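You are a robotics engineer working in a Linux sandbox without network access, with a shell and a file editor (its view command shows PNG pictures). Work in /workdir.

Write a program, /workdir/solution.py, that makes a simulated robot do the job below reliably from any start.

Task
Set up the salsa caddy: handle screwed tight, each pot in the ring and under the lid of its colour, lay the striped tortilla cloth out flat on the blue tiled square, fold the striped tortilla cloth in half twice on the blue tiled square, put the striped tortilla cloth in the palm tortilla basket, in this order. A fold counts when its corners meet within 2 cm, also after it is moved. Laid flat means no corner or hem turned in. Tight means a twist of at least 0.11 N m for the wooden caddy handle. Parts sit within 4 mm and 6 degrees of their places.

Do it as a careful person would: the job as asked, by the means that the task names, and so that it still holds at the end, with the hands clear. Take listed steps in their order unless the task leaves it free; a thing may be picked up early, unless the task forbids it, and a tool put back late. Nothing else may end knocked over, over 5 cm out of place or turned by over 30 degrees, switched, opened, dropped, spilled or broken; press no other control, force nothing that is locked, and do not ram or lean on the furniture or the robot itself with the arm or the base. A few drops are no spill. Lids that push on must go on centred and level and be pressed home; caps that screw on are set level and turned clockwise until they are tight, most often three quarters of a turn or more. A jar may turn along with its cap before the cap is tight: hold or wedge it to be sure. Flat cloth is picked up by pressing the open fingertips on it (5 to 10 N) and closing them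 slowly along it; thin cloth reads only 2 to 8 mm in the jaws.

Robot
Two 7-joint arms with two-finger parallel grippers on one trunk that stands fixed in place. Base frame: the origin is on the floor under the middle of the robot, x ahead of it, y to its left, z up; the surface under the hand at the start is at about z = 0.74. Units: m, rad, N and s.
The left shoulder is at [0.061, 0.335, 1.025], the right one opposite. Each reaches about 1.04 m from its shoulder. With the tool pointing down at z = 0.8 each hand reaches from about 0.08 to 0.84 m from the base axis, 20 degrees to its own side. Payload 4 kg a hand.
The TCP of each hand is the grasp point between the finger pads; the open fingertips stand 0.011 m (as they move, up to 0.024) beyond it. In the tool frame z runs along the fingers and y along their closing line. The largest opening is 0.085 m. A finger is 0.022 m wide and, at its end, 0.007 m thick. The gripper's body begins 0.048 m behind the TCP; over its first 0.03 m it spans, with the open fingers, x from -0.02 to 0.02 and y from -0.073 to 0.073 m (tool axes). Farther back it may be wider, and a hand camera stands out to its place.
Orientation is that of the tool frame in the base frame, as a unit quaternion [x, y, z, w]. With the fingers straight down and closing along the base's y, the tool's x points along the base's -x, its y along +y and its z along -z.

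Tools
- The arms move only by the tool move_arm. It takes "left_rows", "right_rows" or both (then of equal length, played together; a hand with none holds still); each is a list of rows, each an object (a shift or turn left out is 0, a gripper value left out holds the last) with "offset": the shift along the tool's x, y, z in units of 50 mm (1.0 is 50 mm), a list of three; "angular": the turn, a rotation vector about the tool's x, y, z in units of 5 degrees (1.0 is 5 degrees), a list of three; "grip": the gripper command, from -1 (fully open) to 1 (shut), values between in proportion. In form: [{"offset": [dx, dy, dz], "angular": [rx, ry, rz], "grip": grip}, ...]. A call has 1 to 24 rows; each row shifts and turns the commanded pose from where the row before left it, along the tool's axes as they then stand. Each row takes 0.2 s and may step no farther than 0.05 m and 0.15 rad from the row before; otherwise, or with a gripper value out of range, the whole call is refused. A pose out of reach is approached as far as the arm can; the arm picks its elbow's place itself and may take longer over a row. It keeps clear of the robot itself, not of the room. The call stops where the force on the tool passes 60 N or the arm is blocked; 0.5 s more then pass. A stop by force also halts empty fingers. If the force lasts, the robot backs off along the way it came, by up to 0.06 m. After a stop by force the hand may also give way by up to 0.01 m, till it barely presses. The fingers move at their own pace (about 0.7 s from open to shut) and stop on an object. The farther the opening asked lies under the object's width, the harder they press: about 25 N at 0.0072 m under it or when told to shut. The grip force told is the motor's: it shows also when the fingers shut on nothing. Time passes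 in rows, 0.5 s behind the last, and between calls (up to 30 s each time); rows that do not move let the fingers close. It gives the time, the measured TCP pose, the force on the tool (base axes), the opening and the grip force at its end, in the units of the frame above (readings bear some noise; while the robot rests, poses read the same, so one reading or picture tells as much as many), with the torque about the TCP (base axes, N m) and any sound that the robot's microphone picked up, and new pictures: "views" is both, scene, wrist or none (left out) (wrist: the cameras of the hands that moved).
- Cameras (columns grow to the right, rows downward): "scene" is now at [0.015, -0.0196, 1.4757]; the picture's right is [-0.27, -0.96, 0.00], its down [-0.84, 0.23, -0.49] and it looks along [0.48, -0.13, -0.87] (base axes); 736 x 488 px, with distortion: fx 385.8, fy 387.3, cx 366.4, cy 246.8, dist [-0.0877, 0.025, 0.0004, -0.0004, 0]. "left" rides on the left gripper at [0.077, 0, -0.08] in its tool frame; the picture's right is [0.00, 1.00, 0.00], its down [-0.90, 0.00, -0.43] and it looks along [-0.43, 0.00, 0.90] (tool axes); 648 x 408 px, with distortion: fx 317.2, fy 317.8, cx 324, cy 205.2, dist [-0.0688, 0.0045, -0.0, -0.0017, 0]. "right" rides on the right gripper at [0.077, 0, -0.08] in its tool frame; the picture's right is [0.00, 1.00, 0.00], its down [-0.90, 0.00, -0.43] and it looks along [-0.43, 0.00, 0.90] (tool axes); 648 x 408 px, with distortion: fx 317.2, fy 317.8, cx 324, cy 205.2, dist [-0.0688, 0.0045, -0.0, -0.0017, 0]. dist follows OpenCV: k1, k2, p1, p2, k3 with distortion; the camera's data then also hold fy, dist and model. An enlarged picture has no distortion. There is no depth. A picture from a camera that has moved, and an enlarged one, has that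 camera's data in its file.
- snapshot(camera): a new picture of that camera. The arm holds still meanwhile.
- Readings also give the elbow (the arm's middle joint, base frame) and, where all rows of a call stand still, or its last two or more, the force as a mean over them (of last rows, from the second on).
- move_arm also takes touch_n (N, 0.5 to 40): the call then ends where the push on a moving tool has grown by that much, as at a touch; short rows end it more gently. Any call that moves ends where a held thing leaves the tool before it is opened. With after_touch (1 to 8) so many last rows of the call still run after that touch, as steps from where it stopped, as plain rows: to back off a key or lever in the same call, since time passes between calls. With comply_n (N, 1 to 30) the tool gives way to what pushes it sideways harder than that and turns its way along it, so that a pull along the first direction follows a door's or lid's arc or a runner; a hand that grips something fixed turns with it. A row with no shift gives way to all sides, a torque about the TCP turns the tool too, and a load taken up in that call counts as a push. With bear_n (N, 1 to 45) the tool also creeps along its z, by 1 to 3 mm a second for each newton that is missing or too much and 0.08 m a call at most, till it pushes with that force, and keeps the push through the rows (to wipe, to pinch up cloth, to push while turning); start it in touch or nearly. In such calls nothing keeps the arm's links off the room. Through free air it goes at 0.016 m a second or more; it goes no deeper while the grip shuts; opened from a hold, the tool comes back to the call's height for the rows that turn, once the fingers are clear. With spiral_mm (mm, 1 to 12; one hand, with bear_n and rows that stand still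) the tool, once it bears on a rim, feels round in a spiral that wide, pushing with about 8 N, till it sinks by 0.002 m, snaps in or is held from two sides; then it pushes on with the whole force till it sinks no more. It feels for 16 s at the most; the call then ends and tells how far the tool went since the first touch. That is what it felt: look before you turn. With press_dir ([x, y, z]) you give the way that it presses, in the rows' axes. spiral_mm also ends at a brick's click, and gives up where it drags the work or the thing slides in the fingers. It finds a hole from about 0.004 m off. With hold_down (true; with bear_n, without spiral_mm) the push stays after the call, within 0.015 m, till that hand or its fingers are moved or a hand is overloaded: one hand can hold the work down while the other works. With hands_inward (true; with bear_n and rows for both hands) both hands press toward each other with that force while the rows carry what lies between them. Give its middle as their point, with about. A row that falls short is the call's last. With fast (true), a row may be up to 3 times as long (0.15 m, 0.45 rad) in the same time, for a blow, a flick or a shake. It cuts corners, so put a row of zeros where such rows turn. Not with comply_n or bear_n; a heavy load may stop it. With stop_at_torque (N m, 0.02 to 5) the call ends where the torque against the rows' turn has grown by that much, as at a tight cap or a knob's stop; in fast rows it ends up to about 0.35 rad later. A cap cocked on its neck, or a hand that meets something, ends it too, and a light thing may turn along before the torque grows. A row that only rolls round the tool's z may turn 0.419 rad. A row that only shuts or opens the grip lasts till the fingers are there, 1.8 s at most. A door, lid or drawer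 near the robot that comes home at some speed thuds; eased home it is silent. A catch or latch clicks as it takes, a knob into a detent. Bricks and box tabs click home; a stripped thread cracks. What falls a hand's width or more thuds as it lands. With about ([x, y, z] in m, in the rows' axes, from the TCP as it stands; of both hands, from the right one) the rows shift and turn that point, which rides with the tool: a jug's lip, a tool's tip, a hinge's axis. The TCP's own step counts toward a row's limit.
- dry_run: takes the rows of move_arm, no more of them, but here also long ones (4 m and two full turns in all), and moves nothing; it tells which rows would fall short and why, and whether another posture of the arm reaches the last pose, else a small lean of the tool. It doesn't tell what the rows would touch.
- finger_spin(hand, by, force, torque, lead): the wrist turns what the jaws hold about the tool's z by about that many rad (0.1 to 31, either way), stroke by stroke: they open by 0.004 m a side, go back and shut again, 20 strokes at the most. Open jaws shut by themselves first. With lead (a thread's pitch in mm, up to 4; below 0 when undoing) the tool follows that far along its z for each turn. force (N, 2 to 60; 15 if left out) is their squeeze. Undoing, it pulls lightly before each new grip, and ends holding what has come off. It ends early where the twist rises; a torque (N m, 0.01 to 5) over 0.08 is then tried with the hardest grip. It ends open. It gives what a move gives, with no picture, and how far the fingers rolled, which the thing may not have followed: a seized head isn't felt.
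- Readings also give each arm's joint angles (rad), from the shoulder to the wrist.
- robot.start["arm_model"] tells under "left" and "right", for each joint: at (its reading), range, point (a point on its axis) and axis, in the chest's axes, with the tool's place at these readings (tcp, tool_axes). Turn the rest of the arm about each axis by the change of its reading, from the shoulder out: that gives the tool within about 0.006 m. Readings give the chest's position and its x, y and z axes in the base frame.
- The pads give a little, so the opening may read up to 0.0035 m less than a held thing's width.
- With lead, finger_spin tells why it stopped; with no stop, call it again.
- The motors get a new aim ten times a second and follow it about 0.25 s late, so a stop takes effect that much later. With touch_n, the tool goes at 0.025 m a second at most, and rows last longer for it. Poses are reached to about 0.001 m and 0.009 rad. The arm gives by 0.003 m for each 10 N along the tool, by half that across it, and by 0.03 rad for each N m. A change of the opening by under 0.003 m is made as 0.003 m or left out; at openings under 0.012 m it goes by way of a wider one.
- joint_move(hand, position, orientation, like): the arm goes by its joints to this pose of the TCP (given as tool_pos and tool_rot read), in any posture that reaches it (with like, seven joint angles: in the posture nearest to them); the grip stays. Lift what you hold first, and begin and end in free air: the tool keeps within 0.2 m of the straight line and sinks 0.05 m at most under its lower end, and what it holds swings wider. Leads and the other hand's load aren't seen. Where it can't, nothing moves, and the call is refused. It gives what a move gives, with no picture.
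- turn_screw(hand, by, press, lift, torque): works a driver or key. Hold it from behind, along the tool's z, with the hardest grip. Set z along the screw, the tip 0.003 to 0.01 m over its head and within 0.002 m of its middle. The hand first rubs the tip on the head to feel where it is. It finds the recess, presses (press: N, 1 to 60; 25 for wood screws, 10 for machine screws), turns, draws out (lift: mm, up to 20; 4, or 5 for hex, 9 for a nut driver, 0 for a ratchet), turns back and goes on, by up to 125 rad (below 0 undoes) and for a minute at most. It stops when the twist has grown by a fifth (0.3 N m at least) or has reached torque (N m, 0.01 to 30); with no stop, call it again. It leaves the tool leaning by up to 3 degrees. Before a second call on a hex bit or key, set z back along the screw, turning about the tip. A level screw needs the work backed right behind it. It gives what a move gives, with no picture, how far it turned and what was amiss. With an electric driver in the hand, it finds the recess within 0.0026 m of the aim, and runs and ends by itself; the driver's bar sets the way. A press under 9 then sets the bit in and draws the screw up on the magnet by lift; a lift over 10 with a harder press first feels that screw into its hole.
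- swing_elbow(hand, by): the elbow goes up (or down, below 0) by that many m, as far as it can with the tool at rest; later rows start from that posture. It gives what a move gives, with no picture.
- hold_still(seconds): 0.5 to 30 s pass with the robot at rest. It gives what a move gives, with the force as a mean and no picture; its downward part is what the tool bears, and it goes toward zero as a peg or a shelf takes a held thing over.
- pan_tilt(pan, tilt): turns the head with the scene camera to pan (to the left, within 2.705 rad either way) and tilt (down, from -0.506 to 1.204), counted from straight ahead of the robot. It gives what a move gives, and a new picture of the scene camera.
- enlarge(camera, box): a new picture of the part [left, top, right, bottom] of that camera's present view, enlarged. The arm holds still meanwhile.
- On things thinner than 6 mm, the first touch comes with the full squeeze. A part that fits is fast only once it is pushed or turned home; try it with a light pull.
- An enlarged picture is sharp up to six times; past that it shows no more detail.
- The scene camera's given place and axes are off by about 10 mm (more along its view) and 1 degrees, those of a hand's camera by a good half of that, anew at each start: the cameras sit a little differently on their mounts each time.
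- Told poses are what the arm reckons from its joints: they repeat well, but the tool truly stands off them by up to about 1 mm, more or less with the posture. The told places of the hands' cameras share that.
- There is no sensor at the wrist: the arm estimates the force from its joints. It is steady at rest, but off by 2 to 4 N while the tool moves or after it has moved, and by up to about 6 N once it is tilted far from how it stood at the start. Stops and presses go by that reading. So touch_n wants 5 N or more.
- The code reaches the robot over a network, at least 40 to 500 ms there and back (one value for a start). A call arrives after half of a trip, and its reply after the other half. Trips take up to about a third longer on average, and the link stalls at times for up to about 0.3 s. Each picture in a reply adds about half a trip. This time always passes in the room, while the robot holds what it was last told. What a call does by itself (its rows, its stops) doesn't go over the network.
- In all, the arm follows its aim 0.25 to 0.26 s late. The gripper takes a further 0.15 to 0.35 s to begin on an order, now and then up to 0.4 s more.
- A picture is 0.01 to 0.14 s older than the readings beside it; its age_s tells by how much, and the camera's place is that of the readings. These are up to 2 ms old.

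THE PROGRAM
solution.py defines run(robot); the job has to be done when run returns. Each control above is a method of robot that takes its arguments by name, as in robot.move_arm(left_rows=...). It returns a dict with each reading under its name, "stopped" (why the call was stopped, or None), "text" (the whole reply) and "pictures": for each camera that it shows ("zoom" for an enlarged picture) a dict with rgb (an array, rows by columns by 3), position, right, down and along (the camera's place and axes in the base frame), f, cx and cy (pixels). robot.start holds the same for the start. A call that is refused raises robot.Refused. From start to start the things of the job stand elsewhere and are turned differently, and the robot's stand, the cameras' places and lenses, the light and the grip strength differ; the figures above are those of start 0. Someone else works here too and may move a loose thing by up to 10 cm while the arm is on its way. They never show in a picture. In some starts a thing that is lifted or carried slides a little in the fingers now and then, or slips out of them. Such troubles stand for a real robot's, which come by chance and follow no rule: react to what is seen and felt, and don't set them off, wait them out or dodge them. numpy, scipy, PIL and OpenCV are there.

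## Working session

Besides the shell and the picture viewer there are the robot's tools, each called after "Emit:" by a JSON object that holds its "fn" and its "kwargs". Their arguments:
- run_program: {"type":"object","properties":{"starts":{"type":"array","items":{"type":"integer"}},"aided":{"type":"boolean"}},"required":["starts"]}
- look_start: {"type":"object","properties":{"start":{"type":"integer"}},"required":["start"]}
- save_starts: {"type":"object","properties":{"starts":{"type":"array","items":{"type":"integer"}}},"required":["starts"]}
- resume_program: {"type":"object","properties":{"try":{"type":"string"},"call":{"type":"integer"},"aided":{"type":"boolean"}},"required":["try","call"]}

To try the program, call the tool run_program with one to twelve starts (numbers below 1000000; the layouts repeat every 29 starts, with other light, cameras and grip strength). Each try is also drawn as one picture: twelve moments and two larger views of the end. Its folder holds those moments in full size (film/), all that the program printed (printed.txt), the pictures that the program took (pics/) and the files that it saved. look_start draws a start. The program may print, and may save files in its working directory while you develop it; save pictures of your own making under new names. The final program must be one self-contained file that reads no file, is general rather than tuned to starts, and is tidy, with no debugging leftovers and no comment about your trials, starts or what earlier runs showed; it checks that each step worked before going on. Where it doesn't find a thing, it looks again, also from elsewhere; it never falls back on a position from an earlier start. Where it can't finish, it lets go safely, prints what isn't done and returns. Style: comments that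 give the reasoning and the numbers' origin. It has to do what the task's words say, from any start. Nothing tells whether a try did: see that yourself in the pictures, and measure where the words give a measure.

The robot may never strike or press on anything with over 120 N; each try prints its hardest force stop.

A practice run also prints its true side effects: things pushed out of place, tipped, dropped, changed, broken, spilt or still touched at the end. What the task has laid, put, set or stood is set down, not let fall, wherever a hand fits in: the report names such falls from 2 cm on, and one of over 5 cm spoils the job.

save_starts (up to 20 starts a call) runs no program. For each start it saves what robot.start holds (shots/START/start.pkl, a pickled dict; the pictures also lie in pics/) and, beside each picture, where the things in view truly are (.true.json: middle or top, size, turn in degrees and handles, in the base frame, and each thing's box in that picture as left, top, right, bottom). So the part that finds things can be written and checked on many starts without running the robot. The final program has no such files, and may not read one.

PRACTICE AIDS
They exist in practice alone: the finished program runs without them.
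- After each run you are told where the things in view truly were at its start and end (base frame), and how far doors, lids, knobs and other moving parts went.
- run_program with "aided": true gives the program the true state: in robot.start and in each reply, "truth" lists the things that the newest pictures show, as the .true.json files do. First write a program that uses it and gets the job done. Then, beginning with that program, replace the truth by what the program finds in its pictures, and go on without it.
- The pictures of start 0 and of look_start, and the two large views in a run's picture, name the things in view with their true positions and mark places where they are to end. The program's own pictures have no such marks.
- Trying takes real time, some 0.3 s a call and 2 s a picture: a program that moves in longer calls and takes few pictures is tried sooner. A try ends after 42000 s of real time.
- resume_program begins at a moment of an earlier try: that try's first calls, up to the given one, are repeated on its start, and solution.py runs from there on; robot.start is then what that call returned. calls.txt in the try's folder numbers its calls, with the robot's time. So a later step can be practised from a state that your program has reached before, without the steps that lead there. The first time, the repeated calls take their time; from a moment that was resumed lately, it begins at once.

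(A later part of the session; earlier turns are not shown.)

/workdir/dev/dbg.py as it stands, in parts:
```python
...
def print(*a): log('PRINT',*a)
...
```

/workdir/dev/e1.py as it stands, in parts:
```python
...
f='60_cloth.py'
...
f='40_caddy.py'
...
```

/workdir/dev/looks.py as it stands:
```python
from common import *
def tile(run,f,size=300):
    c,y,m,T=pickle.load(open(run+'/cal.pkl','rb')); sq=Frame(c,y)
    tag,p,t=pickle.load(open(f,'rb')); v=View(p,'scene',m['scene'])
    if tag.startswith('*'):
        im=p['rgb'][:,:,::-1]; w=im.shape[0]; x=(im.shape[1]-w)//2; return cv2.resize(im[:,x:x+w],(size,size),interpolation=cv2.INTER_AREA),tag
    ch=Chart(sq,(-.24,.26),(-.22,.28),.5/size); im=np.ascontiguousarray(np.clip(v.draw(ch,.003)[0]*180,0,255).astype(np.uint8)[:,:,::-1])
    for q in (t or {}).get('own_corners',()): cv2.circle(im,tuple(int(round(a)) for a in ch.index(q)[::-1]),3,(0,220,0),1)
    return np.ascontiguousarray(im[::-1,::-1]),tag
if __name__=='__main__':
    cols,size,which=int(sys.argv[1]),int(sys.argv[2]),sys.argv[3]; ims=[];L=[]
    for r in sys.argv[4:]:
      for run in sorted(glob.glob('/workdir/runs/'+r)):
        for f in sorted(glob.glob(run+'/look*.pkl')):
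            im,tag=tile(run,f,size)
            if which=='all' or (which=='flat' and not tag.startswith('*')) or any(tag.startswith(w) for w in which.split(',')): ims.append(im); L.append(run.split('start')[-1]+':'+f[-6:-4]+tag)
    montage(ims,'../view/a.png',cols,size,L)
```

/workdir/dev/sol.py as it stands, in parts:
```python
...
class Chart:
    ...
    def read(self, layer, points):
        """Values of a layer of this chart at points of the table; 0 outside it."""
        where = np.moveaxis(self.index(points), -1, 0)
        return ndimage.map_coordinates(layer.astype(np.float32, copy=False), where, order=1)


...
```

```bash
cd /workdir/dev; cat src/20_motion.py src/90_main.py; cat build.py dbg.py full.py pe.py a4.py resumed.py
```

```text
# ---------------------------------------------------------------- arms

OPEN = 0.085                # largest opening of a gripper
ROW_TIME = 0.2
CAMERA_AT = np.array([0.077, 0.0, -0.08])       # a hand's camera, in its tool frame
SHOULDER = {hand: np.array([0.06, 0.33 * SIDE[hand], 1.025]) for hand in HANDS}
WRIST_BACK = 0.31           # from the TCP back to the wrist's bend (arm_model)
WRIST_RANGE = (0.26, 0.725)     # from the shoulder: the elbow's ends give 0.243 and 0.735


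def pointing_down(yaw, lean=(0, 0, 0)):
    """Tool orientation with the fingers down and closing across the direction `yaw`. The camera
    stands on the side opposite to `yaw` and looks that way. `lean` is a further rotation vector."""
    return turned(lean) @ turned(yaw * UP) @ np.diag([-1.0, 1.0, -1.0])


def fingertips(opening):
    """How far the fingertips stand beyond the TCP: they swing on 57 mm links, from 0.024 m shut
    to 0.011 m open."""
    return 0.024 - 0.057 + np.sqrt(0.057 ** 2 - ((opening - 0.012) / 2) ** 2)


def yaw_and_lean(rot):
    lean = swing(-UP, rot[:, 2])
    return heading(-(turned(-lean) @ rot)[:, 0]), lean


def wrist_turn(hand, pos, yaw):
    """About how far from the middle of its range (+-3.05) the last joint stands at this yaw."""
    return wrap(yaw - np.pi - heading(np.asarray(pos)[:2] - SHOULDER[hand][:2]))


def within_reach(hand, place, rot, carried=(0, 0, 0), level_jaws=False):
    """The pose that has the tool's point `carried` at `place`, leaning from `rot` only as far as
    the arm's reach demands. With level_jaws it leans about the closing line, so that both
    fingertips stay at one height."""
    axis = rot[:, 1] if level_jaws else unit(np.cross(place - SHOULDER[hand], UP))
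    angles = np.arange(-90, 91) * 0.01
    rots = turned(angles[:, None] * axis) @ rot
    reach = np.linalg.norm(place - rots @ np.add(carried, (0, 0, WRIST_BACK)) - SHOULDER[hand], axis=1)
    best = rots[np.argmin(1000 * np.abs(reach - np.clip(reach, *WRIST_RANGE)) + np.abs(angles))]
    return place - best @ carried, best


def reaching(hand, pos, yaw, lean=(0, 0, 0)):
    return within_reach(hand, pos, pointing_down(yaw, lean))


def looking(hand, eye, yaw=np.pi, lean=(0, 0, 0)):
    """The pose that puts the hand's camera at `eye`. Tipped by 0.25 rad, the part of its picture
    that the fingers leave free is centred on what lies straight below; `lean` turns it from there."""
    return within_reach(hand, eye, pointing_down(yaw, lean) @ turned([0, 0.25, 0]), CAMERA_AT)


class Leg:
    """One straight stretch of a move. poses: {hand: (position, orientation) or None to stay};
    opening: of those hands' jaws, set at once, or (from, to) to go there evenly."""

    def __init__(self, poses, speed=0.22, opening=None, rows=1):
        self.poses, self.speed, self.opening, self.rows = poses, speed, opening, rows


class Rig:
    """The robot's controls, in terms of poses in the base frame."""

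    def __init__(self, robot):
        self.robot, self.state = robot, robot.start
        self.mounts = {camera: np.zeros(6) for camera in ("scene",) + HANDS}
        self.head = robot.start["pictures"].get("scene")

    def call(self, control, **arguments):
        try:
            reply = getattr(self.robot, control)(**arguments)
        except self.robot.Refused as refusal:
            raise Trouble(f"{control} was refused: {refusal}") from None
        if "left_tool_pos" in reply:
            self.state = reply
        return reply

    def pos(self, hand):
        return np.array(self.state[f"{hand}_tool_pos"])

    def rot(self, hand):
        return Rotation.from_quat(self.state[f"{hand}_tool_rot"]).as_matrix()

    def opening(self, hand):
        return self.state[f"{hand}_opening"]

    def force(self, hand):
        return np.array(self.state.get(f"{hand}_mean force", self.state[f"{hand}_ft_force"]))

    def shifted(self, hand, shift):
        return self.pos(hand) + shift, self.rot(hand)

    def raised(self, hand, height):
        """The present pose, moved up to `height` over the table if it is lower."""
        return self.shifted(hand, UP * max(0.0, TABLE + height - self.pos(hand)[2]))

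    def rows(self, legs):
        """The rows of move_arm for these legs. Position, yaw and lean change evenly, and the yaw
        goes the way round that stays within the last joint's range."""
        hands = [hand for hand in HANDS if any(hand in leg.poses for leg in legs)]
        rows, now = {hand: [] for hand in hands}, {}
        for hand in hands:
            pos, (yaw, lean) = self.pos(hand), yaw_and_lean(self.rot(hand))
            by_joint = np.pi + heading(pos - SHOULDER[hand]) - SIDE[hand] * self.state[f"{hand}_joint angles"][6]
            now[hand] = np.concatenate([pos, [by_joint + wrap(yaw - by_joint)], lean])
        for leg in legs:
            goal, count = dict(now), leg.rows
            for hand, pose in leg.poses.items():
                if pose is None:
                    continue
                yaw, lean = yaw_and_lean(pose[1])
                middle = np.pi + heading(pose[0] - SHOULDER[hand])
                yaw = now[hand][3] + wrap(yaw - now[hand][3])
                if abs(yaw - middle) > np.pi and abs(yaw - now[hand][3]) > 0.3:
                    yaw = middle + wrap(yaw - middle)
                goal[hand] = np.concatenate([pose[0], [yaw], lean])
                change = goal[hand] - now[hand]
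                # The wrist keeps to the speed too: a quick lean swings the elbow, and the tool strays.
                way = max(np.linalg.norm(change[:3]), WRIST_BACK * np.linalg.norm(change[4:]))
                count = max(count, way / (leg.speed * ROW_TIME), np.linalg.norm(change[3:]) / 0.13)     # 0.15 rad is allowed
            count = int(np.ceil(count))
            for hand in hands:
                steps = np.linspace(now[hand], goal[hand], count + 1)
                for number, (a, b) in enumerate(zip(steps, steps[1:]), 1):
                    rot = pointing_down(a[3], a[4:])
                    row = {"offset": (rot.T @ (b[:3] - a[:3]) / 0.05).tolist(),
                           "angular": (rotvec_of(rot.T @ pointing_down(b[3], b[4:])) / np.radians(5)).tolist()}
                    if leg.opening is not None and hand in leg.poses:
                        first, last = np.broadcast_to(leg.opening, 2)
                        width = first + (last - first) * number / count
                        row["grip"] = float(np.clip(1 - 2 * width / OPEN, -1, 1))
                    rows[hand].append(row)
            now = goal
        return rows

    def move(self, *legs, **options):
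        """Run the legs. Returns whether a stop that was asked for (touch_n, stop_at_torque)
        ended them; any other stop, or a pose out of reach, raises Trouble."""
        rows = self.rows(legs)
        for first in range(0, len(next(iter(rows.values()))), 24):
            reply = self.call("move_arm", **{f"{hand}_rows": part[first:first + 24] for hand, part in rows.items()},
                              **options)
            if reply["stopped"] and "asked" in reply["stopped"]:
                return True
            if reply["stopped"]:
                raise (Slipped if "left the tool" in reply["stopped"] else Trouble)(reply["stopped"])
            if "out of reach" in reply["text"]:
                raise FellShort("a pose was out of reach")
        return False

    def go(self, hand, pose=None, speed=0.22, opening=None, rows=1, **options):
        return self.move(Leg({hand: pose}, speed, opening, rows), **options)

    def home(self, hand):
        """High up beside the work, the elbow straight up, the last joint in mid-range."""
        if self.pos(hand)[2] < TABLE + 0.22:
            self.go(hand, reaching(hand, above(self.pos(hand), 0.24), *yaw_and_lean(self.rot(hand))))
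        self.call("joint_move", hand=hand, position=[0.46, 0.40 * SIDE[hand], TABLE + 0.31],
                  orientation=Rotation.from_matrix(pointing_down(np.pi)).as_quat().tolist(),
                  like=[-0.17, 0.27, 0.0, 1.55, 0.0, 1.3, 0.17])

    def unwind(self, hand):
        """Work close to the shoulder winds the first joints up toward their ends; undo that."""
        angles = self.state[f"{hand}_joint angles"]
        if abs(angles[0]) > 1.5 or abs(angles[2]) > 0.7:
            self.home(hand)

    def snap(self, camera):
        return View(self.call("snapshot", camera=camera)["pictures"][camera], camera, self.mounts[camera])

    def look_from(self, hand, xy, height, yaw=np.pi, lean=(0, 0, 0)):
        """The view of a hand's camera from this place, or from as near to it as the arm gets."""
        with contextlib.suppress(FellShort):
            self.go(hand, looking(hand, above(xy, height), yaw, lean), opening=OPEN)
        return self.snap(hand)

    def turn_head(self, xy):
        """Aim the scene camera, which stands 0.74 m over the table, at a point on it."""
        tilt = min(np.arctan2(0.74, np.hypot(*xy[:2])), 1.2)
        self.head = self.call("pan_tilt", pan=heading(xy), tilt=float(tilt))["pictures"]["scene"]
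        return View(self.head, "scene", self.mounts["scene"])

    def zoom(self, xy, radius):
        """The scene camera's enlarged view of the table within `radius` of xy."""
        ring = above(xy[:2] + radius * toward(np.arange(8) * np.pi / 4).T, 0.02)
        pixels = View(self.head, "scene", self.mounts["scene"]).project(ring)
        size = np.array(self.head["rgb"].shape[1::-1])
        low, high = np.clip(pixels.min(axis=0), 0, size - 60), np.clip(pixels.max(axis=0), 60, size)
        box = [int(value) for value in (*low, *high)]
        return View(self.call("enlarge", camera="scene", box=box)["pictures"]["zoom"], "scene", self.mounts["scene"])


# ---------------------------------------------------------------- the job

def find_workplace(rig):
    """Find the tiled square with the head, then use its stars to calibrate all three cameras."""
    for hand in HANDS:
        rig.home(hand)
    for aim in ((0.5, 0.0), (0.5, 0.25), (0.5, -0.25), (0.8, 0.0)):
        square = find_square(rig.turn_head(np.array(aim)))
        if square:
            break
    else:
        raise Trouble("the blue tiled square was not seen")
    rig.turn_head(square.world((0, 0.05)))
    views = [rig.zoom(square.centre, 0.25)]
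    for hand in HANDS:
        views += [rig.look_from(hand, square.world((x, y * SIDE[hand])), height, np.pi + turn * SIDE[hand])
                  for x, y, height, turn in ((0, 0.03, 0.4, 1.57), (0, 0.15, 0.36, 0), (0.04, 0, 0.3, 0),
                                             (0, -0.15, 0.36, 0), (0, 0, 0.4, -1.57))]
        rig.home(hand)
    square, rig.mounts = calibrate(views, square)
    return square


def persist(step, *arguments, tries=4):
    """Run a step, which looks anew each time, until it works."""
    for left in range(tries - 1, -1, -1):
        try:
            return step(*arguments)
        except Trouble as trouble:
            print(f"{step.__name__}: {trouble}")
            if not left:
                raise


def run(robot):
    rig = Rig(robot)
    undone = ["handle", *(f"{colour} {kind}" for kind in ("pot", "lid") for colour in COLOURS), "cloth"]
    try:
        square = persist(find_workplace, rig)
        caddy = Caddy(rig, square)
        persist(caddy.mount_handle)
        undone.remove("handle")
        for colour, kind in itertools.product(persist(caddy.order), ("pot", "lid")):
            persist(caddy.place, kind, colour)
            undone.remove(f"{colour} {kind}")
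        rig.home(caddy.hand)
        persist(ClothJob(rig, square, caddy.layout.stud).do)
        undone.remove("cloth")
    except Trouble:
        print("Not done:", ", ".join(undone))
    for hand in HANDS:
        rig.go(hand, opening=OPEN)
        rig.home(hand)
import glob,sys
def source(extra=()):
    return ''.join(open(f).read() for f in sorted(glob.glob('/workdir/dev/src/*.py'))).rstrip('\n')+'\n'+''.join('\n'+open(f).read() for f in extra)
if __name__=='__main__':
    open('/workdir/dev/sol.py','w').write(source())
    open('/workdir/solution.py','w').write(source(sys.argv[1:]))
    compile(open('/workdir/solution.py').read(),'solution.py','exec')
# ---- debug wrapper (development only)
import time as _time, pickle as _pickle, builtins as _b, traceback as _tb
np.set_printoptions(precision=4,suppress=True,linewidth=200)
TRUTH={}; REAL=5000
def log(*a):
    with open('out.txt','a') as f: _b.print(*a,file=f)
_call=Rig.call
_n=[0]; _t0=_time.time()
def _note(r,name,args):
    for x in r.get('truth') or []: TRUTH[x['name']]=x
    with open('log.pkl','ab') as f:
        _pickle.dump((_n[0],name,{k:v for k,v in r.items() if k!='pictures'}),f)
def _dcall(self,control,**k):
    if _time.time()-_t0>REAL: raise TimeoutError()
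    try: r=_call(self,control,**k)
    except Trouble as e:
        log('   REFUSED',control,e); raise
    _n[0]+=1
    _note(r,control,k)
    if 'left_tool_pos' in r and control not in('snapshot','enlarge'):
        hs=[h for h in HANDS if h+'_rows' in k or k.get('hand')==h]
        extra=[l for l in r['text'].split('\n') if not l.startswith(('left_','right_','chest','head','clock','truth','stopped','left joints allow','right joints allow'))]
        opts={a:b for a,b in k.items() if not a.endswith('_rows') and a not in('position','orientation','like')}
        log(f"  #{_n[0]} {control} t={r['clock']} real={_time.time()-_t0:.0f}",opts or '',*[f"{h[0]}[{len(k.get(h+'_rows',()))}] p={r[h+'_tool_pos']} F={r[h+'_ft_force']} Mz={r[h+'_moment'][2]} o={r[h+'_opening']} g={r[h+'_finger_force']} q7={r[h+'_joint angles'][6]} e={r[h+'_elbow']}" for h in hs],r['stopped'] or '',extra or '')
    else: log(f"  #{_n[0]} {control}",k.get('camera',''))
    return r
Rig.call=_dcall
_init=Rig.__init__
def _dinit(self,robot):
    _init(self,robot); _note(robot.start,'start',{})
Rig.__init__=_dinit
def keep(name,obj): _pickle.dump(obj,open(name+'.pkl','wb'))
NAME={'red pot':'red salsa pot','green pot':'green salsa pot','white pot':'white cream pot','red lid':'red pot lid','green lid':'green pot lid','white lid':'white pot lid','brown handle':'wooden caddy handle'}
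HALF={'pot':.021,'lid':.015,'handle':.062}
def perr(p):
    t=TRUTH.get(NAME.get(str(p)))
    s=f"{p} s{p.support:.2f} t{np.degrees(p.tilt):.0f}"
    return s+(f"/{t['tilt']} e{((p.at(HALF[p.kind])-t['centre'])*1e3).round(1)}" if t else f" {p.foot}")
def note(tag,*a):
    log('NOTE',tag,*[perr(x) if isinstance(x,Part) and tag!='seat' else (round(float(x),4) if isinstance(x,(float,np.floating)) else x) for x in a])
def print(*a): log('PRINT',*a)
_lay=Layout.__init__
def _dlay(self,*a):
    _lay(self,*a); t=TRUTH.get('stone caddy base')
    log('NOTE layout stud',((self.stud-t['centre'])[:2]*1e3).round(1) if t else self.stud,' | '.join(perr(t) if t.kind!='ring' else '%.2f'%t.support for t in self.tops.values()),'H %.2f'%self.handle.support,'loose',*['%s%s%.2f'%(p.colour[0],p.kind[0],p.support) for p in self.loose.values()])
Layout.__init__=_dlay
ROUNDS=13; _k=[0]; PEEK=False
def own(): return np.array(TRUTH['striped tortilla cloth']['own_corners'])
def keep_look(view):
    _k[0]+=1; keep('look%02d'%_k[0],('' if view.camera=='scene' else '*',view.picture,TRUTH.get('striped tortilla cloth')))
def note_sheet(job,s):
    t=TRUTH.get('striped tortilla cloth')
    log('NOTE look',_k[0],'open %.2f sides %s blunt %s'%(s.open,(s.sides*1e3).round(),(s.blunt*1e3).round()) if s else None,*((t['lies_open'],(np.c_[job.square.local(own()),own()[:,2]-TABLE]*1000).round().astype(int).tolist()) if t else ()))
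def peek(rig):
    if PEEK:
        rig.snap('left'); log('PEEK',((own()-TRUTH['blue tiled square'].get('top',TRUTH['blue tiled square'].get('centre')))*1000).round().astype(int).tolist())
_run=run; _fw=find_workplace
def find_workplace(rig):
    sq=_fw(rig); keep('cal',(sq.centre,sq.yaw,rig.mounts,TRUTH)); return sq
_cj=ClothJob.__init__
def _dcj(self,*a):
    log('NOTE act CADDY@%d'%self_clock(a[0]))
    for n in ['stone caddy base',*NAME.values()]:
        if n in TRUTH: log('CEND',n,TRUTH[n]['centre'],TRUTH[n]['tilt'],TRUTH[n]['foot_top_z'])
    _cj(self,*a)
def self_clock(rig): return rig.state['clock']
ClothJob.__init__=_dcj
class Enough(Exception): pass
_lk=ClothJob.look; LIMIT=22
def _dlk(self):
    if _k[0]>=LIMIT: raise Enough()
    return _lk(self)
ClothJob.look=_dlk; ROUNDS=30
def run(robot):
    try: _run(robot); log('NOTE DONE')
    except Exception: log(_tb.format_exc())
    if TRUTH: o=own(); log('NOTE act END %.0f'%(1e3*np.linalg.norm(o[:,None]-o,axis=2).max()))
PEEK=True; REAL=4300
PEEK=True
def run(robot):
    rig,sq=resumed(robot)
    try:
        c=ClothJob(rig,sq,np.array(TRUTH['stone caddy base']['centre'][:2]))
        sheet=c.look(); c.look_at_basket(); note_sheet(c,sheet)
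        if sheet.open>.4:
            c.fold_second(sheet,0); note('act','F2'); sheet=c.look(); note_sheet(c,sheet)
        if c.lies_with(sheet,2,.005):
            c.put_away(sheet,0); note('act','F3'); note('inb',c.lies_in_basket())
    except Exception: log(_tb.format_exc())
    o=own(); log('NOTE act END %.0f'%(1e3*np.linalg.norm(o[:,None]-o,axis=2).max()))
CALS=[([0.4648036711796062, 0.08048392493279398], -0.0010225242409893092, {'scene': [-0.001906970984276569, -0.0033635648907065253, 0.005465933715456269, 0.008905206443643747, -0.0008093770921435666, -0.017342951416736634, -4.992268520870157e-05, -3.4098733907017526e-05, 2.7651975717484497e-05], 'left': [-0.0014259557601442843, -0.0016505806411072916, 0.002358543187730253, -0.0039451376241229925, -0.0032901390038072133, -0.014956271858800722, -2.7224425979897707e-05, -0.00010305114379369792, 0.00010500055001985164], 'right': [0.0028325919419081684, 0.002696269155640038, 0.000410088536890483, 0.0012400385898486202, -0.005120704658912121, -0.005019589648074382, 7.715696532140252e-05, 0.0001371950679736853, -6.755280631020886e-05]}, [0.585, -0.22]), ([0.4146588928613961, 0.030445779362523], 0.0007660050812391388, {'scene': [-0.005980289246319347, 0.00819171145813922, -0.008160136144971636, -0.007839271300279567, -0.00685829278732374, 0.0017817538521043177, 0.00011770557423978882, -4.140108413720146e-05, -2.78350065767355e-05], 'left': [0.0007204338962554565, 0.005393568947904113, -0.005780928548064711, -0.005231580255731234, 0.0010970796716394966, -0.013024341016283488, -0.000321281256889265, 0.00038334996716587344, -0.00016286452325597458], 'right': [-0.003527265272647649, 0.0012086741679739202, -0.006068034424443618, -0.0017801652486748335, -0.0004135519199078447, -0.006229140898946319, 0.00020285561791916684, -0.00034143978890260163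, -0.00015673069121056226]}, [0.559, -0.22])]
def resumed(robot):
    rig=Rig(robot); rig.head=rig.call('snapshot',camera='scene')['pictures']['scene']
    c,y,m,b=min(CALS,key=lambda e:dist(e[3],TRUTH['stone caddy base']['centre']))
    square=Frame(c,y); rig.mounts={k:np.array(v) for k,v in m.items()}
    keep('cal',(square.centre,square.yaw,rig.mounts,TRUTH))
    return rig,square
```

```bash
cd /workdir/dev; cat src/50_sheet.py; grep -n "def put_away" -A32 src_066/60_cloth.py; grep -n "def put_away" -A25 src_077/60_cloth.py; grep -n "def pinch" -A28 src_077/55_grip.py | head -60
```

```text
# ---------------------------------------------------------------- seeing the cloth

CLOTH = 0.295               # side of the cloth, measured as it lies flat
BASKET = 0.21               # outer side of the basket, whose corners are rounded by 0.03
BASKET_HEIGHT = 0.04
INSET = 0.032               # from a corner along the hem to a pinch: 2 cm of cloth stay beside the fingers


def fabric(rgb):
    """Masks of what has the cloth's colours, and of its magenta stripes alone. Ratios of the
    colours are used, since shadows leave them much as they are."""
    red, green, blue = np.log(np.moveaxis(cv2.GaussianBlur(rgb, (0, 0), 0.8), -1, 0) + 0.02)
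    warmth, pink = red - blue, (red + blue) / 2 - green     # warmth: tiles under -0.2, cloth 0.15, wood 0.58
    striped = (pink > 0.08) & (warmth > 0.12) & (blue > green - 0.05) & (blue - green > 0.6 * pink - 0.15)
    return striped | ((warmth > -0.06) & (warmth < 0.35) & (np.abs(pink) < 0.1)), striped & (pink > 0.35)


def fabric_on_weave(rgb):
    """The same in the basket, which tints the cloth; its weave has only a third as much blue as red."""
    stripes = fabric(rgb)[1]
    return grown(stripes, 1) | (rgb[..., 2] > 0.5 * rgb[..., 0] + 0.02), stripes


def ramp(value, bad, good):
    """A mark that goes from 0 at `bad` to 1 at `good`."""
    return np.clip((value - bad) / (good - bad), 0, 1)


class Block:
    """Something that stands on the table: a box with rounded corners, or a cylinder.
    Of a hollow one only the wall is in the way."""

    def __init__(self, frame, width, radius, height, hollow=False):
        self.frame, self.radius, self.height, self.hollow = frame, radius, height, hollow
        self.straight = width / 2 - radius

    def outside(self, points):
        """How far points lie outside its outline; below 0 within."""
        past = np.abs(self.frame.local(points)) - self.straight
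        return np.linalg.norm(np.maximum(past, 0), axis=-1) + np.minimum(past.max(axis=-1), 0) - self.radius

    def clearance(self, balls):
        """The least gap to any of the balls (x, y, z, radius)."""
        beside = np.abs(self.outside(balls)) if self.hollow else np.maximum(self.outside(balls), 0)
        return np.min(np.hypot(beside, np.maximum(balls[:, 2] - TABLE - self.height, 0)) - balls[:, 3])

    def silhouette(self, view, chart, height):
        """1 where it covers a chart that is drawn at that height."""
        rim = self.frame.world(np.sign(OUTWARD) * self.straight + OUTWARD * self.radius)
        rays = np.concatenate([above(rim, 0.005), above(rim, self.height)]) - view.pos
        points = view.pos + rays * (TABLE + height - view.pos[2]) / rays[:, 2:]
        hull = cv2.convexHull(np.int32(chart.index(points)[:, ::-1] * 16))
        return cv2.fillConvexPoly(np.zeros(chart.xy.shape[:2], np.float32), hull, 1, shift=4)


def basket_at(frame):
    return Block(frame, BASKET, 0.03, BASKET_HEIGHT, hollow=True)


def find_basket(view, near):
    """The basket within 0.13 m of `near`: its opening, as a step up in yellow, is matched at every turn."""
    chart, small = (Chart(Frame(near), (-half, half), (-half, half), 0.002) for half in (0.289, 0.159))
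    red, green, blue = np.log(np.moveaxis(cv2.GaussianBlur(view.draw(chart, BASKET_HEIGHT)[0], (0, 0), 1), -1, 0) + 0.01)
    yellow = np.clip(2 * green - red - blue, 0.12, 0.45)        # wood 0.1 to 0.25, the weave 0.3 and more
    found = []
    for yaw in np.radians(np.arange(-44, 46, 2)):
        basket = basket_at(Frame(near, yaw))
        # The outer walls count for neither side, since they take on the colour of what they face.
        within, around = (area * (1 - cv2.GaussianBlur(area, (0, 0), 4)) for area in
                          (np.float32(basket.outside(small.xy) < -0.004), 1 - basket.silhouette(view, small, BASKET_HEIGHT)))
        _, best, _, place = cv2.minMaxLoc(cv2.matchTemplate(yellow, within / within.sum() - around / around.sum(), cv2.TM_CCORR))
        found.append((best, Frame(chart.point(place[::-1]) - small.origin, yaw)))
    contrast, frame = max(found, key=lambda entry: entry[0])
    note("basket", contrast, frame.centre, frame.yaw)
    return basket_at(frame) if contrast > 0.08 else None


def find_board(view, square):
    """The purple prep board right of the square, in a list that is empty if it is not seen."""
    chart = Chart(square, (-0.22, 0.1), (-0.5, -0.1), 0.002)
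    rgb, seen = view.draw(chart, BOARD)
    red, green, blue = np.moveaxis(cv2.GaussianBlur(rgb, (0, 0), 1), -1, 0)
    purple = main_blob(opened(seen & (np.minimum(red, blue) > 1.07 * green), 6))
    return [Block(*bounding_box(chart.xy[purple]), 0, BOARD)] if purple.any() else []


def find_stripes(view, chart, height):
    """Points of the largest cluster of the cloth's stripes. Nothing else in the room is magenta,
    whereas the floor beyond the table's edge has much the cloth's hue."""
    rgb, seen = view.draw(chart, height)
    stripes = opened(fabric(rgb)[1] & seen, 1)
    points = chart.xy[stripes & main_blob(grown(stripes, round(0.04 / chart.cell)), stripes)]
    return points if len(points) * chart.cell ** 2 > 3e-4 else None


class Tip:
    """A corner of the cloth's outline, with the directions of the two edges that leave it."""

    def __init__(self, sheet, index):
        self.index, self.point = index, sheet.along(index)
        self.edges = unit([sheet.along(index + 45 * way) - sheet.along(index + 6 * way) for way in (1, -1)])
        self.inward = unit(self.edges.sum(axis=0))
        self.angle = np.arccos(np.clip(self.edges[0] @ self.edges[1], -1, 1))
        # A true corner of the cloth is square, and has one stripe, which runs along one of its edges.
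        # That stripe is 11 mm wide, and begins 18 mm from one hem and 30 mm from the opposite one.
        steps = np.arange(0.006, 0.056, 0.002)
        patch = self.point + steps[:, None, None] * self.edges[0] + steps[:, None] * self.edges[1]
        stripes = sheet.chart.read(sheet.stripes, patch)
        band = (steps > 0.013) & (steps < 0.047)
        match = max(ndimage.maximum_filter1d(side[band], 5, axis=0).mean(axis=1).max() - 4 * side[~band].mean()
                    for side in (stripes, stripes.T))
        self.true = ramp(match, 0.4, 0.9) * ramp(abs(self.angle - np.pi / 2), 0.65, 0.25)


class Sheet:
    """The cloth as one view shows it on a chart. What the `hidden` blocks cover is left out,
    since the caddy's stone and its white pot have the cloth's hue."""

    def __init__(self, view, chart, hidden=(), height=0.003, masks=fabric):
        self.chart = chart
        rgb, seen = view.draw(chart, height)
        for block in hidden:
            seen &= block.silhouette(view, chart, height) == 0
        mask, stripes = masks(rgb)
        mask = main_blob(opened(closed(mask & seen, 1), round(0.004 / chart.cell)), stripes)
        self.mask = ndimage.binary_fill_holes(mask)
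        self.stripes = stripes & self.mask
        if self.stripes.sum() * chart.cell ** 2 < 2e-4:
            raise Trouble("the cloth was not seen")
        self.open = self.mask.sum() * (chart.cell / CLOTH) ** 2     # the share of it that lies open
        self.centre = chart.xy[self.mask].mean(axis=0)
        self.depth = ndimage.distance_transform_edt(self.mask) * chart.cell
        edge = ndimage.gaussian_filter1d(chart.point(outline(self.mask)), 1.5, axis=0, mode="wrap")
        length = np.concatenate([[0], np.cumsum(np.linalg.norm(np.diff(edge, axis=0), axis=1))])
        self.edge = np.stack([np.interp(np.arange(0, length[-1], 0.001), length, values) for values in edge.T], axis=1)

    def along(self, millimetres):
        """Points of the outline, which runs anticlockwise."""
        return self.edge[millimetres % len(self.edge)]

    def tips(self):
        ahead, behind = (np.roll(self.edge, shift, axis=0) - self.edge for shift in (-25, 25))
        angle = np.angle((behind @ [1, 1j]) / (ahead @ [1, 1j])) % (2 * np.pi)
        sharpest = (angle == ndimage.minimum_filter1d(angle, 45, mode="wrap")) & (angle < 2.65)
        return [Tip(self, index) for index in np.flatnonzero(sharpest)]

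    def hem(self):
        """How much each point of the outline looks like a hem: stripes run along a hem or square
        to it, while a chance fold cuts them at any angle. Angles times four make the two alike."""
        down, across = np.gradient(cv2.GaussianBlur(np.float32(self.stripes), (0, 0), 1.5))
        slope = (down + 1j * across) * np.exp(1j * self.chart.frame.yaw) * (self.depth > 0.006)
        grain, weight = (ndimage.gaussian_filter(layer, 0.015 / self.chart.cell)
                         for layer in (slope ** 4, np.abs(slope) ** 4))
        grain /= weight + 1e-7
        tangent = unit(np.roll(self.edge, -12, axis=0) - np.roll(self.edge, 12, axis=0)) @ [1, 1j]
        rows, cols = np.round(self.chart.index(self.edge)).astype(int).T
        return np.real(grain[rows, cols] / tangent ** 4)

    def corners(self):
        """Where straight lines fitted to four sides meet: far left, near left, near right, far right."""
        frame, size = bounding_box(self.edge, self.chart.frame.yaw)
        local = frame.local(self.edge)
        side = np.argmin(np.hstack([size / 2 - local, size / 2 + local]), axis=1)
        lines = []
        for number in range(4):
            dx, dy, x, y = cv2.fitLine(np.float32(self.edge[side == number] * 1000), cv2.DIST_L1, 0, 0.01, 0.001)[:, 0]
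            lines.append(np.cross([x / 1000, y / 1000, 1], [dx, dy, 0]))
        meets = np.cross(lines, np.roll(lines, -1, axis=0))
        return meets[:, :2] / (meets[:, 2:] + 1e-9)

    @property
    def sides(self):
        """Lengths of the left, near, right and far side."""
        return np.linalg.norm(self.corners - np.roll(self.corners, -1, axis=0), axis=1)

    def ends(self):
        """The points of the outline that lie nearest to the corners."""
        return self.edge[np.linalg.norm(self.corners[:, None] - self.edge, axis=-1).argmin(axis=1)]

    @property
    def blunt(self):
        """How far the outline stays short of each corner: 0.004 at a whole one, more at one turned in."""
        return np.linalg.norm(self.corners - self.ends, axis=1)

    def pinch_place(self, tip, along, inset):
        """The place nearest to a tip at which jaws that close across `along` stand well within the
        outline. A hem that gets into the jaws is squeezed into a lasting curl."""
        near, inset = tip.point, inset + 0.006 * (1 - tip.true)
        cells = self.chart.xy[self.mask & (np.linalg.norm(self.chart.xy - near, axis=-1) < 0.075)]
        margins = Frame((0, 0), heading(along)).world([(x, y) for x in (-0.011, 0.011) for y in (-0.03, 0.03)]
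                                                      + [(-inset, 0), (inset, 0)])
        outside = (1 - self.chart.read(self.mask, cells[:, None] + margins)).sum(axis=1)
        return cells[np.argmin(np.linalg.norm(cells - near, axis=1) + 0.02 * outside)]

    def handholds(self, inset):
        """Pairs of places to hang the cloth up by, each with a mark and the direction in which the
        rest of the cloth lies. Best is a whole hem with its two corners. Hung by part of a hem, the
        cloth comes down with the next hem in the open, and two corners are neighbours two times in three."""
        for first, second in itertools.permutations(self.tips, 2):
            length = (second.index - first.index) % len(self.edge)
            chord = dist(first.point, second.point)
            if not 0.115 < chord < 1.1 * CLOTH:
                continue
            hem = ramp(np.roll(self.hem, -first.index)[12:length - 12].mean(), 0.0, 0.75)
            hem *= ramp(chord * 1000 / length, 0.8, 0.94)
            mark = max(hem, 0.3) * min(chord / CLOTH, 1) + 0.25 * (first.true + second.true)
            along = second.point - first.point
            if hem > 0.3 or first.index < second.index:
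                places = [self.pinch_place(tip, along, inset) for tip in (first, second)]
                yield mark, places, toward(heading(along) + np.pi / 2) if hem > 0.3 else unit(self.centre - np.mean(places, axis=0))


324:    def put_away(self, sheet):
325-        """Take the packet by its last fold. The inner fingers stay in place while the outer ones
326-        push the fold up against them, so that the layers don't slide on each other."""
327-        self.look_at_basket()
328-        left, _, _, right = sheet.corners
329-        across = unit(left - right)
330-        start = station(left - 0.022 * across, right + 0.018 * across)
331-        start[:2] -= 0.003 * toward(start[2])
332-        self.carry_doubled(start, self.basket.frame, LAY_IN_BASKET, -0.017 * toward(start[2]))
333-
334-    def do(self):
335-        """The three steps. A missed pinch leaves the cloth as it was, and is tried again."""
336-        try:
337-            sheet = self.flatten()
338-            for folds, step in enumerate((self.fold_first, self.fold_second, self.put_away)):
339-                if not self.lies_with(sheet, folds):
340-                    raise Trouble(f"the corners do not meet after fold {folds}")
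341-                for _ in range(3):
342-                    step(sheet)
343-                    sheet = self.look()
344-                    note_sheet(self, sheet)
345-                    if not self.lies_with(sheet, folds):
346-                        break
347-            if not self.lies_in_basket():
348-                raise Trouble("the cloth is not seen folded in the basket")
349-        except Trouble:
350-            self.recover()
351-            raise
352-
353-
330:    def put_away(self, sheet):
331-        """Take the packet by its last fold. The inner fingers stay in place while the outer ones
332-        push the fold up against them, so that the layers don't slide on each other."""
333-        self.look_at_basket()
334-        left, _, _, right = sheet.corners
335-        across = unit(left - right)
336-        start = station(left - 0.022 * across, right + 0.018 * across)
337-        start[:2] -= 0.003 * toward(start[2])
338-        self.carry_doubled(start, self.basket.frame, LAY_IN_BASKET, shift=-0.017 * toward(start[2]))
339-
340-    def do(self):
341-        """The three steps. A missed pinch leaves the cloth as it was, and is tried again."""
342-        try:
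343-            sheet = self.flatten()
344-            for folds, step in enumerate((self.fold_first, self.fold_second, self.put_away)):
345-                if not self.lies_with(sheet, folds):
346-                    raise Trouble(f"the corners do not meet after fold {folds}")
347-                for _ in range(3):
348-                    step(sheet)
349-                    sheet = self.look()
350-                    note_sheet(self, sheet)
351-                    if not self.lies_with(sheet, folds):
352-                        break
353-            if not self.lies_in_basket():
354-                raise Trouble("the cloth is not seen folded in the basket")
355-        except Trouble:
43:def pinch(rig, goals, force=7):
44-    """Press on the cloth and close slowly along it, while the hands slide to their goals.
45-    Returns whether every hand has got some of it."""
46-    hands = list(goals)
47-    press(rig, hands, force)
48-    goals = level_with(rig, goals)
49-    for _ in range(3):
50-        width = max(rig.opening(hand) for hand in hands)
51-        try:
52-            rig.move(Leg(goals, opening=(width, 0), rows=width / 0.0041 + 0.1), Leg(dict.fromkeys(hands), rows=2),
53-                     bear_n=force)
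54-            break
55-        except Slipped:     # a heap that gives way between the fingers is reported so too
56-            pass
57-    note("pinch", [rig.opening(hand) for hand in hands], [rig.state[hand + "_finger_force"] for hand in hands])
58-    return min(rig.opening(hand) for hand in hands) > HELD
59-
60-
61-def check_hold(rig, hands):
62-    if min(rig.opening(hand) for hand in hands) < HELD:
63-        raise Slipped("the cloth slipped out of the fingers")
64-
65-
66-def station(left, right, height=0.004):
67-    """Where two hands stand together: x and y of their middle, the direction that has the left hand
68-    on its left, their distance, the height of their fingertips, and how far they lean ahead."""
69-    return np.array([*(left + right) / 2, wrap(heading(left - right) - np.pi / 2), dist(left, right), height, 0])
70-
71-
--
133:    def pinch(self, place, force=7):
134-        self.place = place
135-        return pinch(self.rig, self.stand(place)[1], force)
136-
137-    def slide(self, place, force=6, hands=HANDS, **jaws):
138-        """Move with the fingertips pressed on: they grip the cloth better than the table does."""
139-        press(self.rig, hands, force)
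140-        self.place, poses = place, self.stand(place)[1]
141-        self.rig.move(Leg(level_with(self.rig, {hand: poses[hand] for hand in hands}), 0.04, **jaws), bear_n=force)
142-
143-    def let_go(self, opening):
144-        self.rig.move(Leg(dict.fromkeys(HANDS), opening=opening, rows=4))
145-        self.leave()
146-
147-    def leave(self):
148-        """The jaws open on the way up, so that no crease stays wedged between them."""
149-        for place, opening in ((altered(self.place, height=0.025), None), (altered(self.place, height=0.16), PINCH),
150-                               (altered(self.place, max(self.place[3], 0.26), 0.2), None)):
151-            try:
152-                self.glide([place], 0.2, opening)
153-            except Slipped:     # open fingers that come off the cloth can be reported so too
154-                self.glide([place], 0.2, opening)
155-
156-
```

```bash
cd /workdir/dev; cat pa.py; for g in '066*' '078*' '079*' '085*' '091*' '092*' '093*'; do python3 pa.py "$g" 2>&1 | cut -c1-260; done
```

```text
import sys,glob,re,numpy as np
gap=lambda c:np.linalg.norm(c[:,None,:2]-c[:,:2],axis=2).max()
for run in sorted(glob.glob('/workdir/runs/'+sys.argv[1])):
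    prev=None;pin=None
    try: L=open(run+'/out.txt').read().split('\n')
    except: continue
    for l in L:
        if l.startswith(('NOTE lifted')): pin=[round(x*1e3,1) for x in eval(re.search(r'\[.*?\]',l).group(0))]
        if l.startswith('NOTE look'):
            m=re.search(r'([\d.]+) (\[\[.*\]\])',l)
            if not m: continue
            c=np.array(eval(m.group(2)))
            if prev is not None and prev[:,1].mean()<200 and c[:,1].mean()>220 and gap(prev)<45 and c[:,0].mean()<40: print(run[14:],'%3d -> %3d'%(gap(prev),gap(c)),pin)
            prev=c
066_start100  13 ->   7 [4.4, 2.3]
066_start90  13 ->   8 [3.2, 2.5]
066_start91  27 ->  74 [1.9, 4.0]
066_start97  18 ->   5 [3.2, 2.4]
066_start99  12 ->   5 [4.2, 2.7]
078_start132   7 ->   7 [3.2, 3.6]
079_start181  28 ->   4 [2.4, 2.4]
085_start130  17 ->  73 [2.0, 2.4]
091_start130  22 ->  39 [6.5, 8.2]
092_start130   7 ->   9 [2.7, 2.4]
093_start186  10 ->  28 [3.2, 3.8]
093_start193   5 ->   9 [3.6, 1.9]
093_start194  18 ->  44 [2.9, 1.9]
093_start197   8 ->  23 [2.9, 2.9]
```

```bash
cd /workdir/dev; for d in src_066 src_077 src_083 src_086 src_091 src_092; do echo == $d; grep -n "^LAY_IN_BASKET" $d/60_cloth.py; sed -n '/def carry_doubled/,/def fold_first/p' $d/60_cloth.py | grep -v '"""' | tail -n +2 | grep -v "def fold_first\|peek\|^$"; sed -n '/def put_away/,/def do/p' $d/60_cloth.py | grep "start"; done | cut -c1-170
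```

```text
== src_066
9:LAY_IN_BASKET = [(-0.115, 0.2), (-0.115, 0.145), (-0.025, 0.095), (0.057, 0.022), (0.066, 0.013)]
        route = stations(frame, start[3], path)
        pair = Pair(self.rig, self.blocks, [start, route[0], altered(route[-1], height=0.05)])
        pair.come_down()
        caught = pair.pinch(start + [*shift, 0, 0, 0, 0], 8)
        if caught:
            pair.lift(route[0][4], route[0])
            pair.glide(route[1:], 0.1)
            check_hold(self.rig, HANDS)
            pair.let_go(0.022)
        else:
            pair.slide(pair.place, opening=(0.004, PINCH), rows=6)
            pair.leave()
        start = station(left - 0.022 * across, right + 0.018 * across)
        start[:2] -= 0.003 * toward(start[2])
        self.carry_doubled(start, self.basket.frame, LAY_IN_BASKET, -0.017 * toward(start[2]))
== src_077
10:LAY_IN_BASKET = [(-0.115, 0.2), (-0.115, 0.145), (-0.025, 0.095), (0.057, 0.022), (0.066, 0.013)]
        route = stations(frame, start[3], path)
        pair = Pair(self.rig, self.blocks, [start, route[0], altered(route[-1], height=0.05)])
        pair.come_down(opening)
        caught = pair.pinch(start + [*shift, 0, 0, 0, 0], force)
        if caught:
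            pair.lift(route[0][4], route[0])
            pair.glide(route[1:], 0.1)
            check_hold(self.rig, HANDS)
            pair.let_go(0.022)
        else:
            pair.slide(pair.place, opening=(0.004, PINCH), rows=6)
            pair.leave()
        start = station(left - 0.022 * across, right + 0.018 * across)
        start[:2] -= 0.003 * toward(start[2])
        self.carry_doubled(start, self.basket.frame, LAY_IN_BASKET, shift=-0.017 * toward(start[2]))
== src_083
10:LAY_IN_BASKET = [(-0.115, 0.2), (-0.115, 0.145), (-0.025, 0.095), (0.057, 0.022), (0.066, 0.013)]
        route = stations(frame, start[3], path)
        pair = Pair(self.rig, self.blocks, [start, route[0], altered(route[-1], height=0.05)])
        pair.come_down()
        caught = pair.pinch(start + [*shift, 0, 0, 0, 0], force)
        if caught:
            pair.lift(route[0][4], route[0])
            pair.glide(route[1:], 0.1)
            check_hold(self.rig, HANDS)
            pair.let_go(0.022)
        else:
            pair.slide(pair.place, opening=(0.004, PINCH), rows=6)
            pair.leave()
        start = station(left - 0.022 * across, right + 0.018 * across)
        start[:2] -= 0.003 * toward(start[2])
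        self.carry_doubled(start, self.basket.frame, LAY_IN_BASKET, shift=-0.017 * toward(start[2]))
== src_086
12:LAY_IN_BASKET = [(-0.115, 0.2), (-0.115, 0.145), (-0.025, 0.095), (0.057, 0.022), (0.066, 0.013)]
        route = stations(frame, start[3] - 0.001, path)
        pair = Pair(self.rig, self.blocks, [start, route[0], altered(route[-1], height=0.05)])
        pair.come_down(opening)
        caught = pair.pinch(start + [*shift, 0, 0, 0, 0], force) and self.rig.opening("left") > least
        if caught:
            pair.lift(route[0][4], route[0])
            pair.glide(route[1:], 0.1)
            check_hold(self.rig, HANDS)
            pair.let_go(0.022)
        else:
            pair.slide(start, opening=(0.004, opening), rows=6)
            pair.leave()
        start = station(left - 0.028 * across, right + 0.018 * across)
        start[:2] -= 0.008 * toward(start[2])
        self.carry_doubled(start, self.basket.frame, LAY_IN_BASKET, 8, 0.048, -0.022 * toward(start[2]), DOUBLE)
== src_091
11:LAY_IN_BASKET = [(-0.115, 0.2), (-0.115, 0.145), (-0.025, 0.095), (0.057, 0.022), (0.066, 0.013)]
        middle. If the left jaws read under `least`, the ridge is smoothed out again instead.
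        route = stations(frame, start[3] - 0.001, path)
        pair = Pair(self.rig, self.blocks, [start, route[0], altered(route[-1], height=0.05)])
        pair.come_down(opening)
        if not pair.pinch(start + [*shift, 0, 0, 0, 0], force) or self.rig.opening("left") < least:
            pair.smooth_out(start, opening + 0.01)
            return False
        pair.lift(route[0][4], route[0])
        pair.glide(route[1:], 0.1)
        check_hold(self.rig, HANDS)
        pair.let_go(0.022)
        return True
        start = station(left - 0.028 * across, right + 0.018 * across)
        start[:2] -= (opening / 2 - 0.016) * toward(start[2])
        return self.carry_doubled(start, self.basket.frame, LAY_IN_BASKET, 8, opening, least,
                                  (0.002 - opening / 2) * toward(start[2]))
== src_092
11:LAY_IN_BASKET = [(-0.115, 0.2), (-0.115, 0.145), (-0.025, 0.095), (0.057, 0.022), (0.066, 0.013)]
        each of which comes with its frame. If the left jaws read under `least`, the ridge is
        route = [place for frame, path in paths for place in stations(frame, start[3] - 0.001, path)]
        pair = Pair(self.rig, self.blocks, [start, route[0], altered(route[-1], height=0.05)])
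        pair.come_down(opening)
        if not pair.pinch(start + [*shift, 0, 0, 0, 0], force) or self.rig.opening("left") < least:
            pair.smooth_out(start, opening + 0.01)
            return False
        pair.lift(route[0][4], route[0])
        pair.glide(route[1:], 0.1)
        check_hold(self.rig, HANDS)
        pair.let_go(0.022)
        return True
        start = station(left - 0.028 * across, right + 0.018 * across)
        start[:2] -= (opening / 2 - 0.016) * toward(start[2])
        return self.carry_doubled(start, [(self.basket.frame, LAY_IN_BASKET)], 8, opening, least,
                                  (0.002 - opening / 2) * toward(start[2]))
```

```bash
cd /workdir/dev; cat > pb.py <<'E'
import sys,glob,re,numpy as np
gap=lambda c:np.linalg.norm(c[:,None,:2]-c[:,:2],axis=2).max()
for g in sys.argv[1:]:
  for run in sorted(glob.glob('/workdir/runs/'+g)):
    prev=None;pin=None
    try: L=open(run+'/out.txt').read().split('\n')
    except: continue
    for l in L:
        if l.startswith(('NOTE lifted')): pin=[round(x*1e3,1) for x in eval(re.search(r'\[.*?\]',l).group(0))]
        if l.startswith('NOTE pinch'): pp=l[11:]
        if l.startswith('NOTE basket'): b=l.split()[3:]
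        if l.startswith('NOTE look'):
            m=re.search(r'([\d.]+) (\[\[.*\]\])',l)
            if not m: continue
            c=np.array(eval(m.group(2)))
            if prev is not None and prev[:,1].mean()<200 and c[:,1].mean()>220 and gap(prev)<45 and c[:,0].mean()<40:
                o=np.argsort(prev[:,2]); f=lambda c:' '.join('(%d,%d,%d)'%(*(p[:2]-c[o[0],:2]),p[2]) for p in c[o])
                print(run[14:],'look',l.split()[2],'%3d -> %3d'%(gap(prev),gap(c)),pin,pp,'\n     ',ps,f(prev),'->',f(c))
            prev=c; ps=re.search(r'sides.*?blunt \[.*?\]',l); ps=re.sub(r'[. ]+',' ',ps.group(0)) if ps else ''
E
python3 pb.py '066*' '078*' '079*' '085*' '091*' '092*' '093*'; cat lz.py; cat rv.py
```

```text
066_start100 look 9  13 ->   7 [4.4, 2.3] [0.0048, 0.0023] [10.1, 45.1] 
      sides [153 149 152 147 ] blunt [4 4 7 3 ] (0,0,1) (-11,-3,1) (-12,-1,2) (-13,-3,4) -> (0,0,6) (-4,-2,6) (-6,-4,7) (-6,-5,9)
066_start90 look 12  13 ->   8 [3.2, 2.5] [0.0036, 0.0025] [28.3, 41.4] 
      sides [151 150 155 148 ] blunt [6 4 5 5 ] (0,0,1) (-9,-4,4) (-13,-2,5) (-11,-4,6) -> (0,0,6) (-6,1,7) (-7,5,11) (-7,2,12)
066_start91 look 21  27 ->  74 [1.9, 4.0] [0.0036, 0.0043] [2.9, 6.4] 
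      sides [155 156 153 143 ] blunt [ 3 10 5 4 ] (0,0,1) (-9,-5,1) (17,3,2) (0,-5,2) -> (0,0,6) (30,58,7) (36,59,6) (9,-10,27)
066_start97 look 12  18 ->   5 [3.2, 2.4] [0.0036, 0.0024] [44.0, 44.0] 
      sides [154 146 152 145 ] blunt [3 4 4 4 ] (0,0,1) (18,3,1) (5,-3,1) (6,-1,14) -> (0,0,8) (2,-1,6) (2,-1,7) (4,-4,21)
066_start99 look 9  12 ->   5 [4.2, 2.7] [0.0046, 0.003] [20.9, 20.8] 
      sides [153 146 153 144 ] blunt [2 3 5 4 ] (0,0,1) (-5,2,2) (-10,8,2) (-7,7,5) -> (0,0,6) (-1,2,7) (-4,3,8) (-3,-1,9)
078_start132 look 4   7 ->   7 [3.2, 3.6] [0.0036, 0.0036] [19.8, 14.4] 
      sides [151 149 153 147 ] blunt [4 2 3 5 ] (0,0,1) (-6,-4,1) (-6,2,1) (-4,-4,11) -> (0,0,6) (0,4,7) (-3,0,7) (3,-3,16)
079_start181 look 20  28 ->   4 [2.4, 2.4] [0.0024, 0.0024] [17.0, 37.9] 
      sides [153 146 154 143 ] blunt [2 4 6 2 ] (0,0,0) (-22,13,3) (-25,13,4) (-24,12,5) -> (0,0,6) (0,4,9) (-3,1,10) (-2,0,11)
085_start130 look 4  17 ->  73 [2.0, 2.4] [0.002, 0.0024] [24.7, 44.7] 
      sides [157 151 149 144 ] blunt [ 3 9 10 3 ] (0,0,1) (-10,-14,1) (-10,-7,1) (-4,-6,7) -> (0,0,6) (-9,-73,6) (-29,-58,6) (3,0,7)
091_start130 look 4  22 ->  39 [6.5, 8.2] [0.0082, 0.0085] [38.9, 23.4] 
      sides [154 152 153 142 ] blunt [ 6 11 8 4 ] (0,0,1) (22,2,1) (1,-6,7) (14,6,9) -> (0,0,6) (9,-8,6) (3,-6,15) (30,23,8)
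092_start130 look 5   7 ->   9 [2.7, 2.4] [0.0027, 0.0082] [44.3, 21.2] 
      sides [152 151 153 141 ] blunt [2 4 7 4 ] (0,0,1) (-7,1,2) (-6,2,3) (-7,1,10) -> (0,0,6) (-2,7,6) (-1,1,9) (-2,-2,15)
093_start186 look 9  10 ->  28 [3.2, 3.8] [0.0032, 0.0045] [7.9, 10.5] 
      sides [153 152 148 140 ] blunt [3 9 4 3 ] (0,0,1) (-1,-7,1) (-8,-6,2) (-6,-2,8) -> (0,0,6) (-2,-5,6) (-4,-9,9) (0,-28,15)
093_start193 look 11   5 ->   9 [3.6, 1.9] [0.0041, 0.0036] [8.6, 6.7] 
      sides [150 147 151 145 ] blunt [1 3 6 2 ] (0,0,1) (0,2,4) (-3,0,4) (-2,-3,4) -> (0,0,7) (0,1,10) (0,-5,10) (-2,-8,9)
093_start194 look 14  18 ->  44 [2.9, 1.9] [0.0029, 0.0019] [18.6, 15.7] 
      sides [156 152 149 142 ] blunt [2 8 3 2 ] (0,0,1) (16,6,3) (1,-4,9) (4,0,13) -> (0,0,6) (-3,-22,6) (6,6,12) (26,12,15)
093_start197 look 10   8 ->  23 [2.9, 2.9] [0.0048, 0.0029] [5.6, 19.2] 
      sides [154 145 148 144 ] blunt [4 4 4 5 ] (0,0,1) (3,-3,1) (-5,-3,8) (-2,0,8) -> (0,0,6) (0,-3,6) (0,-7,17) (13,12,9)
"""lz.py COLS SIZE RUNPREFIX start:look,.. : close crops round the cloth"""
from looks import *
cols,size=int(sys.argv[1]),int(sys.argv[2]); ims=[];L=[]
for a in sys.argv[4:]:
    s,ks=a.split(':'); run=glob.glob(f'/workdir/runs/{sys.argv[3]}_start{s}')[0]
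    c,y,m,T=pickle.load(open(run+'/cal.pkl','rb')); sq=Frame(c,y)
    for k in ks.split(','):
        if not os.path.exists(f'{run}/look{int(k):02d}.pkl'): continue
        tag,p,t=pickle.load(open(f'{run}/look{int(k):02d}.pkl','rb'))
        cam='left' if tag=='*' else 'scene'
        r=.11 if t['lies_open']<.3 else .19
        v=View(p,cam,m[cam]); ch=Chart(Frame(t['centre'],y),(-r,r),(-r,r),2*r/size)
        im=np.ascontiguousarray(np.clip(v.draw(ch,.008 if tag=='*' else .004)[0]*170,0,255).astype(np.uint8)[:size,:size,::-1][::-1,::-1])
        px=lambda q:tuple(size-1-int(round(a)) for a in ch.index(q)[::-1])
        for i,q in enumerate(t['own_corners']):
            col=(255,0,0); cv2.circle(im,px(q),2,col,1); cv2.putText(im,'%d'%round((q[2]-.74)*1e3),px(q),0,.4,col,1)
        ims.append(im); L.append(f"{s}:{k}")
montage(ims,'../view/a.png',cols,size,L)
import cv2,numpy as np,sys,glob
from common import montage
ims=[];L=[]
for p in sorted(glob.glob(f'/workdir/runs/{sys.argv[1]}_*/pics/*_left.png'))[int(sys.argv[2]):]:
    im=cv2.imread(p)[68:408,154:494]; ims.append(cv2.resize(im,(400,400),interpolation=cv2.INTER_CUBIC)); L.append(p[-12:-9])
montage(ims,'../view/a.png',4,400,L)
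```

```bash
cd /workdir/dev; python3 lz.py 4 380 093 186:8,9 193:10,11 194:13,14 197:9,10
```

```text
(no output)
```

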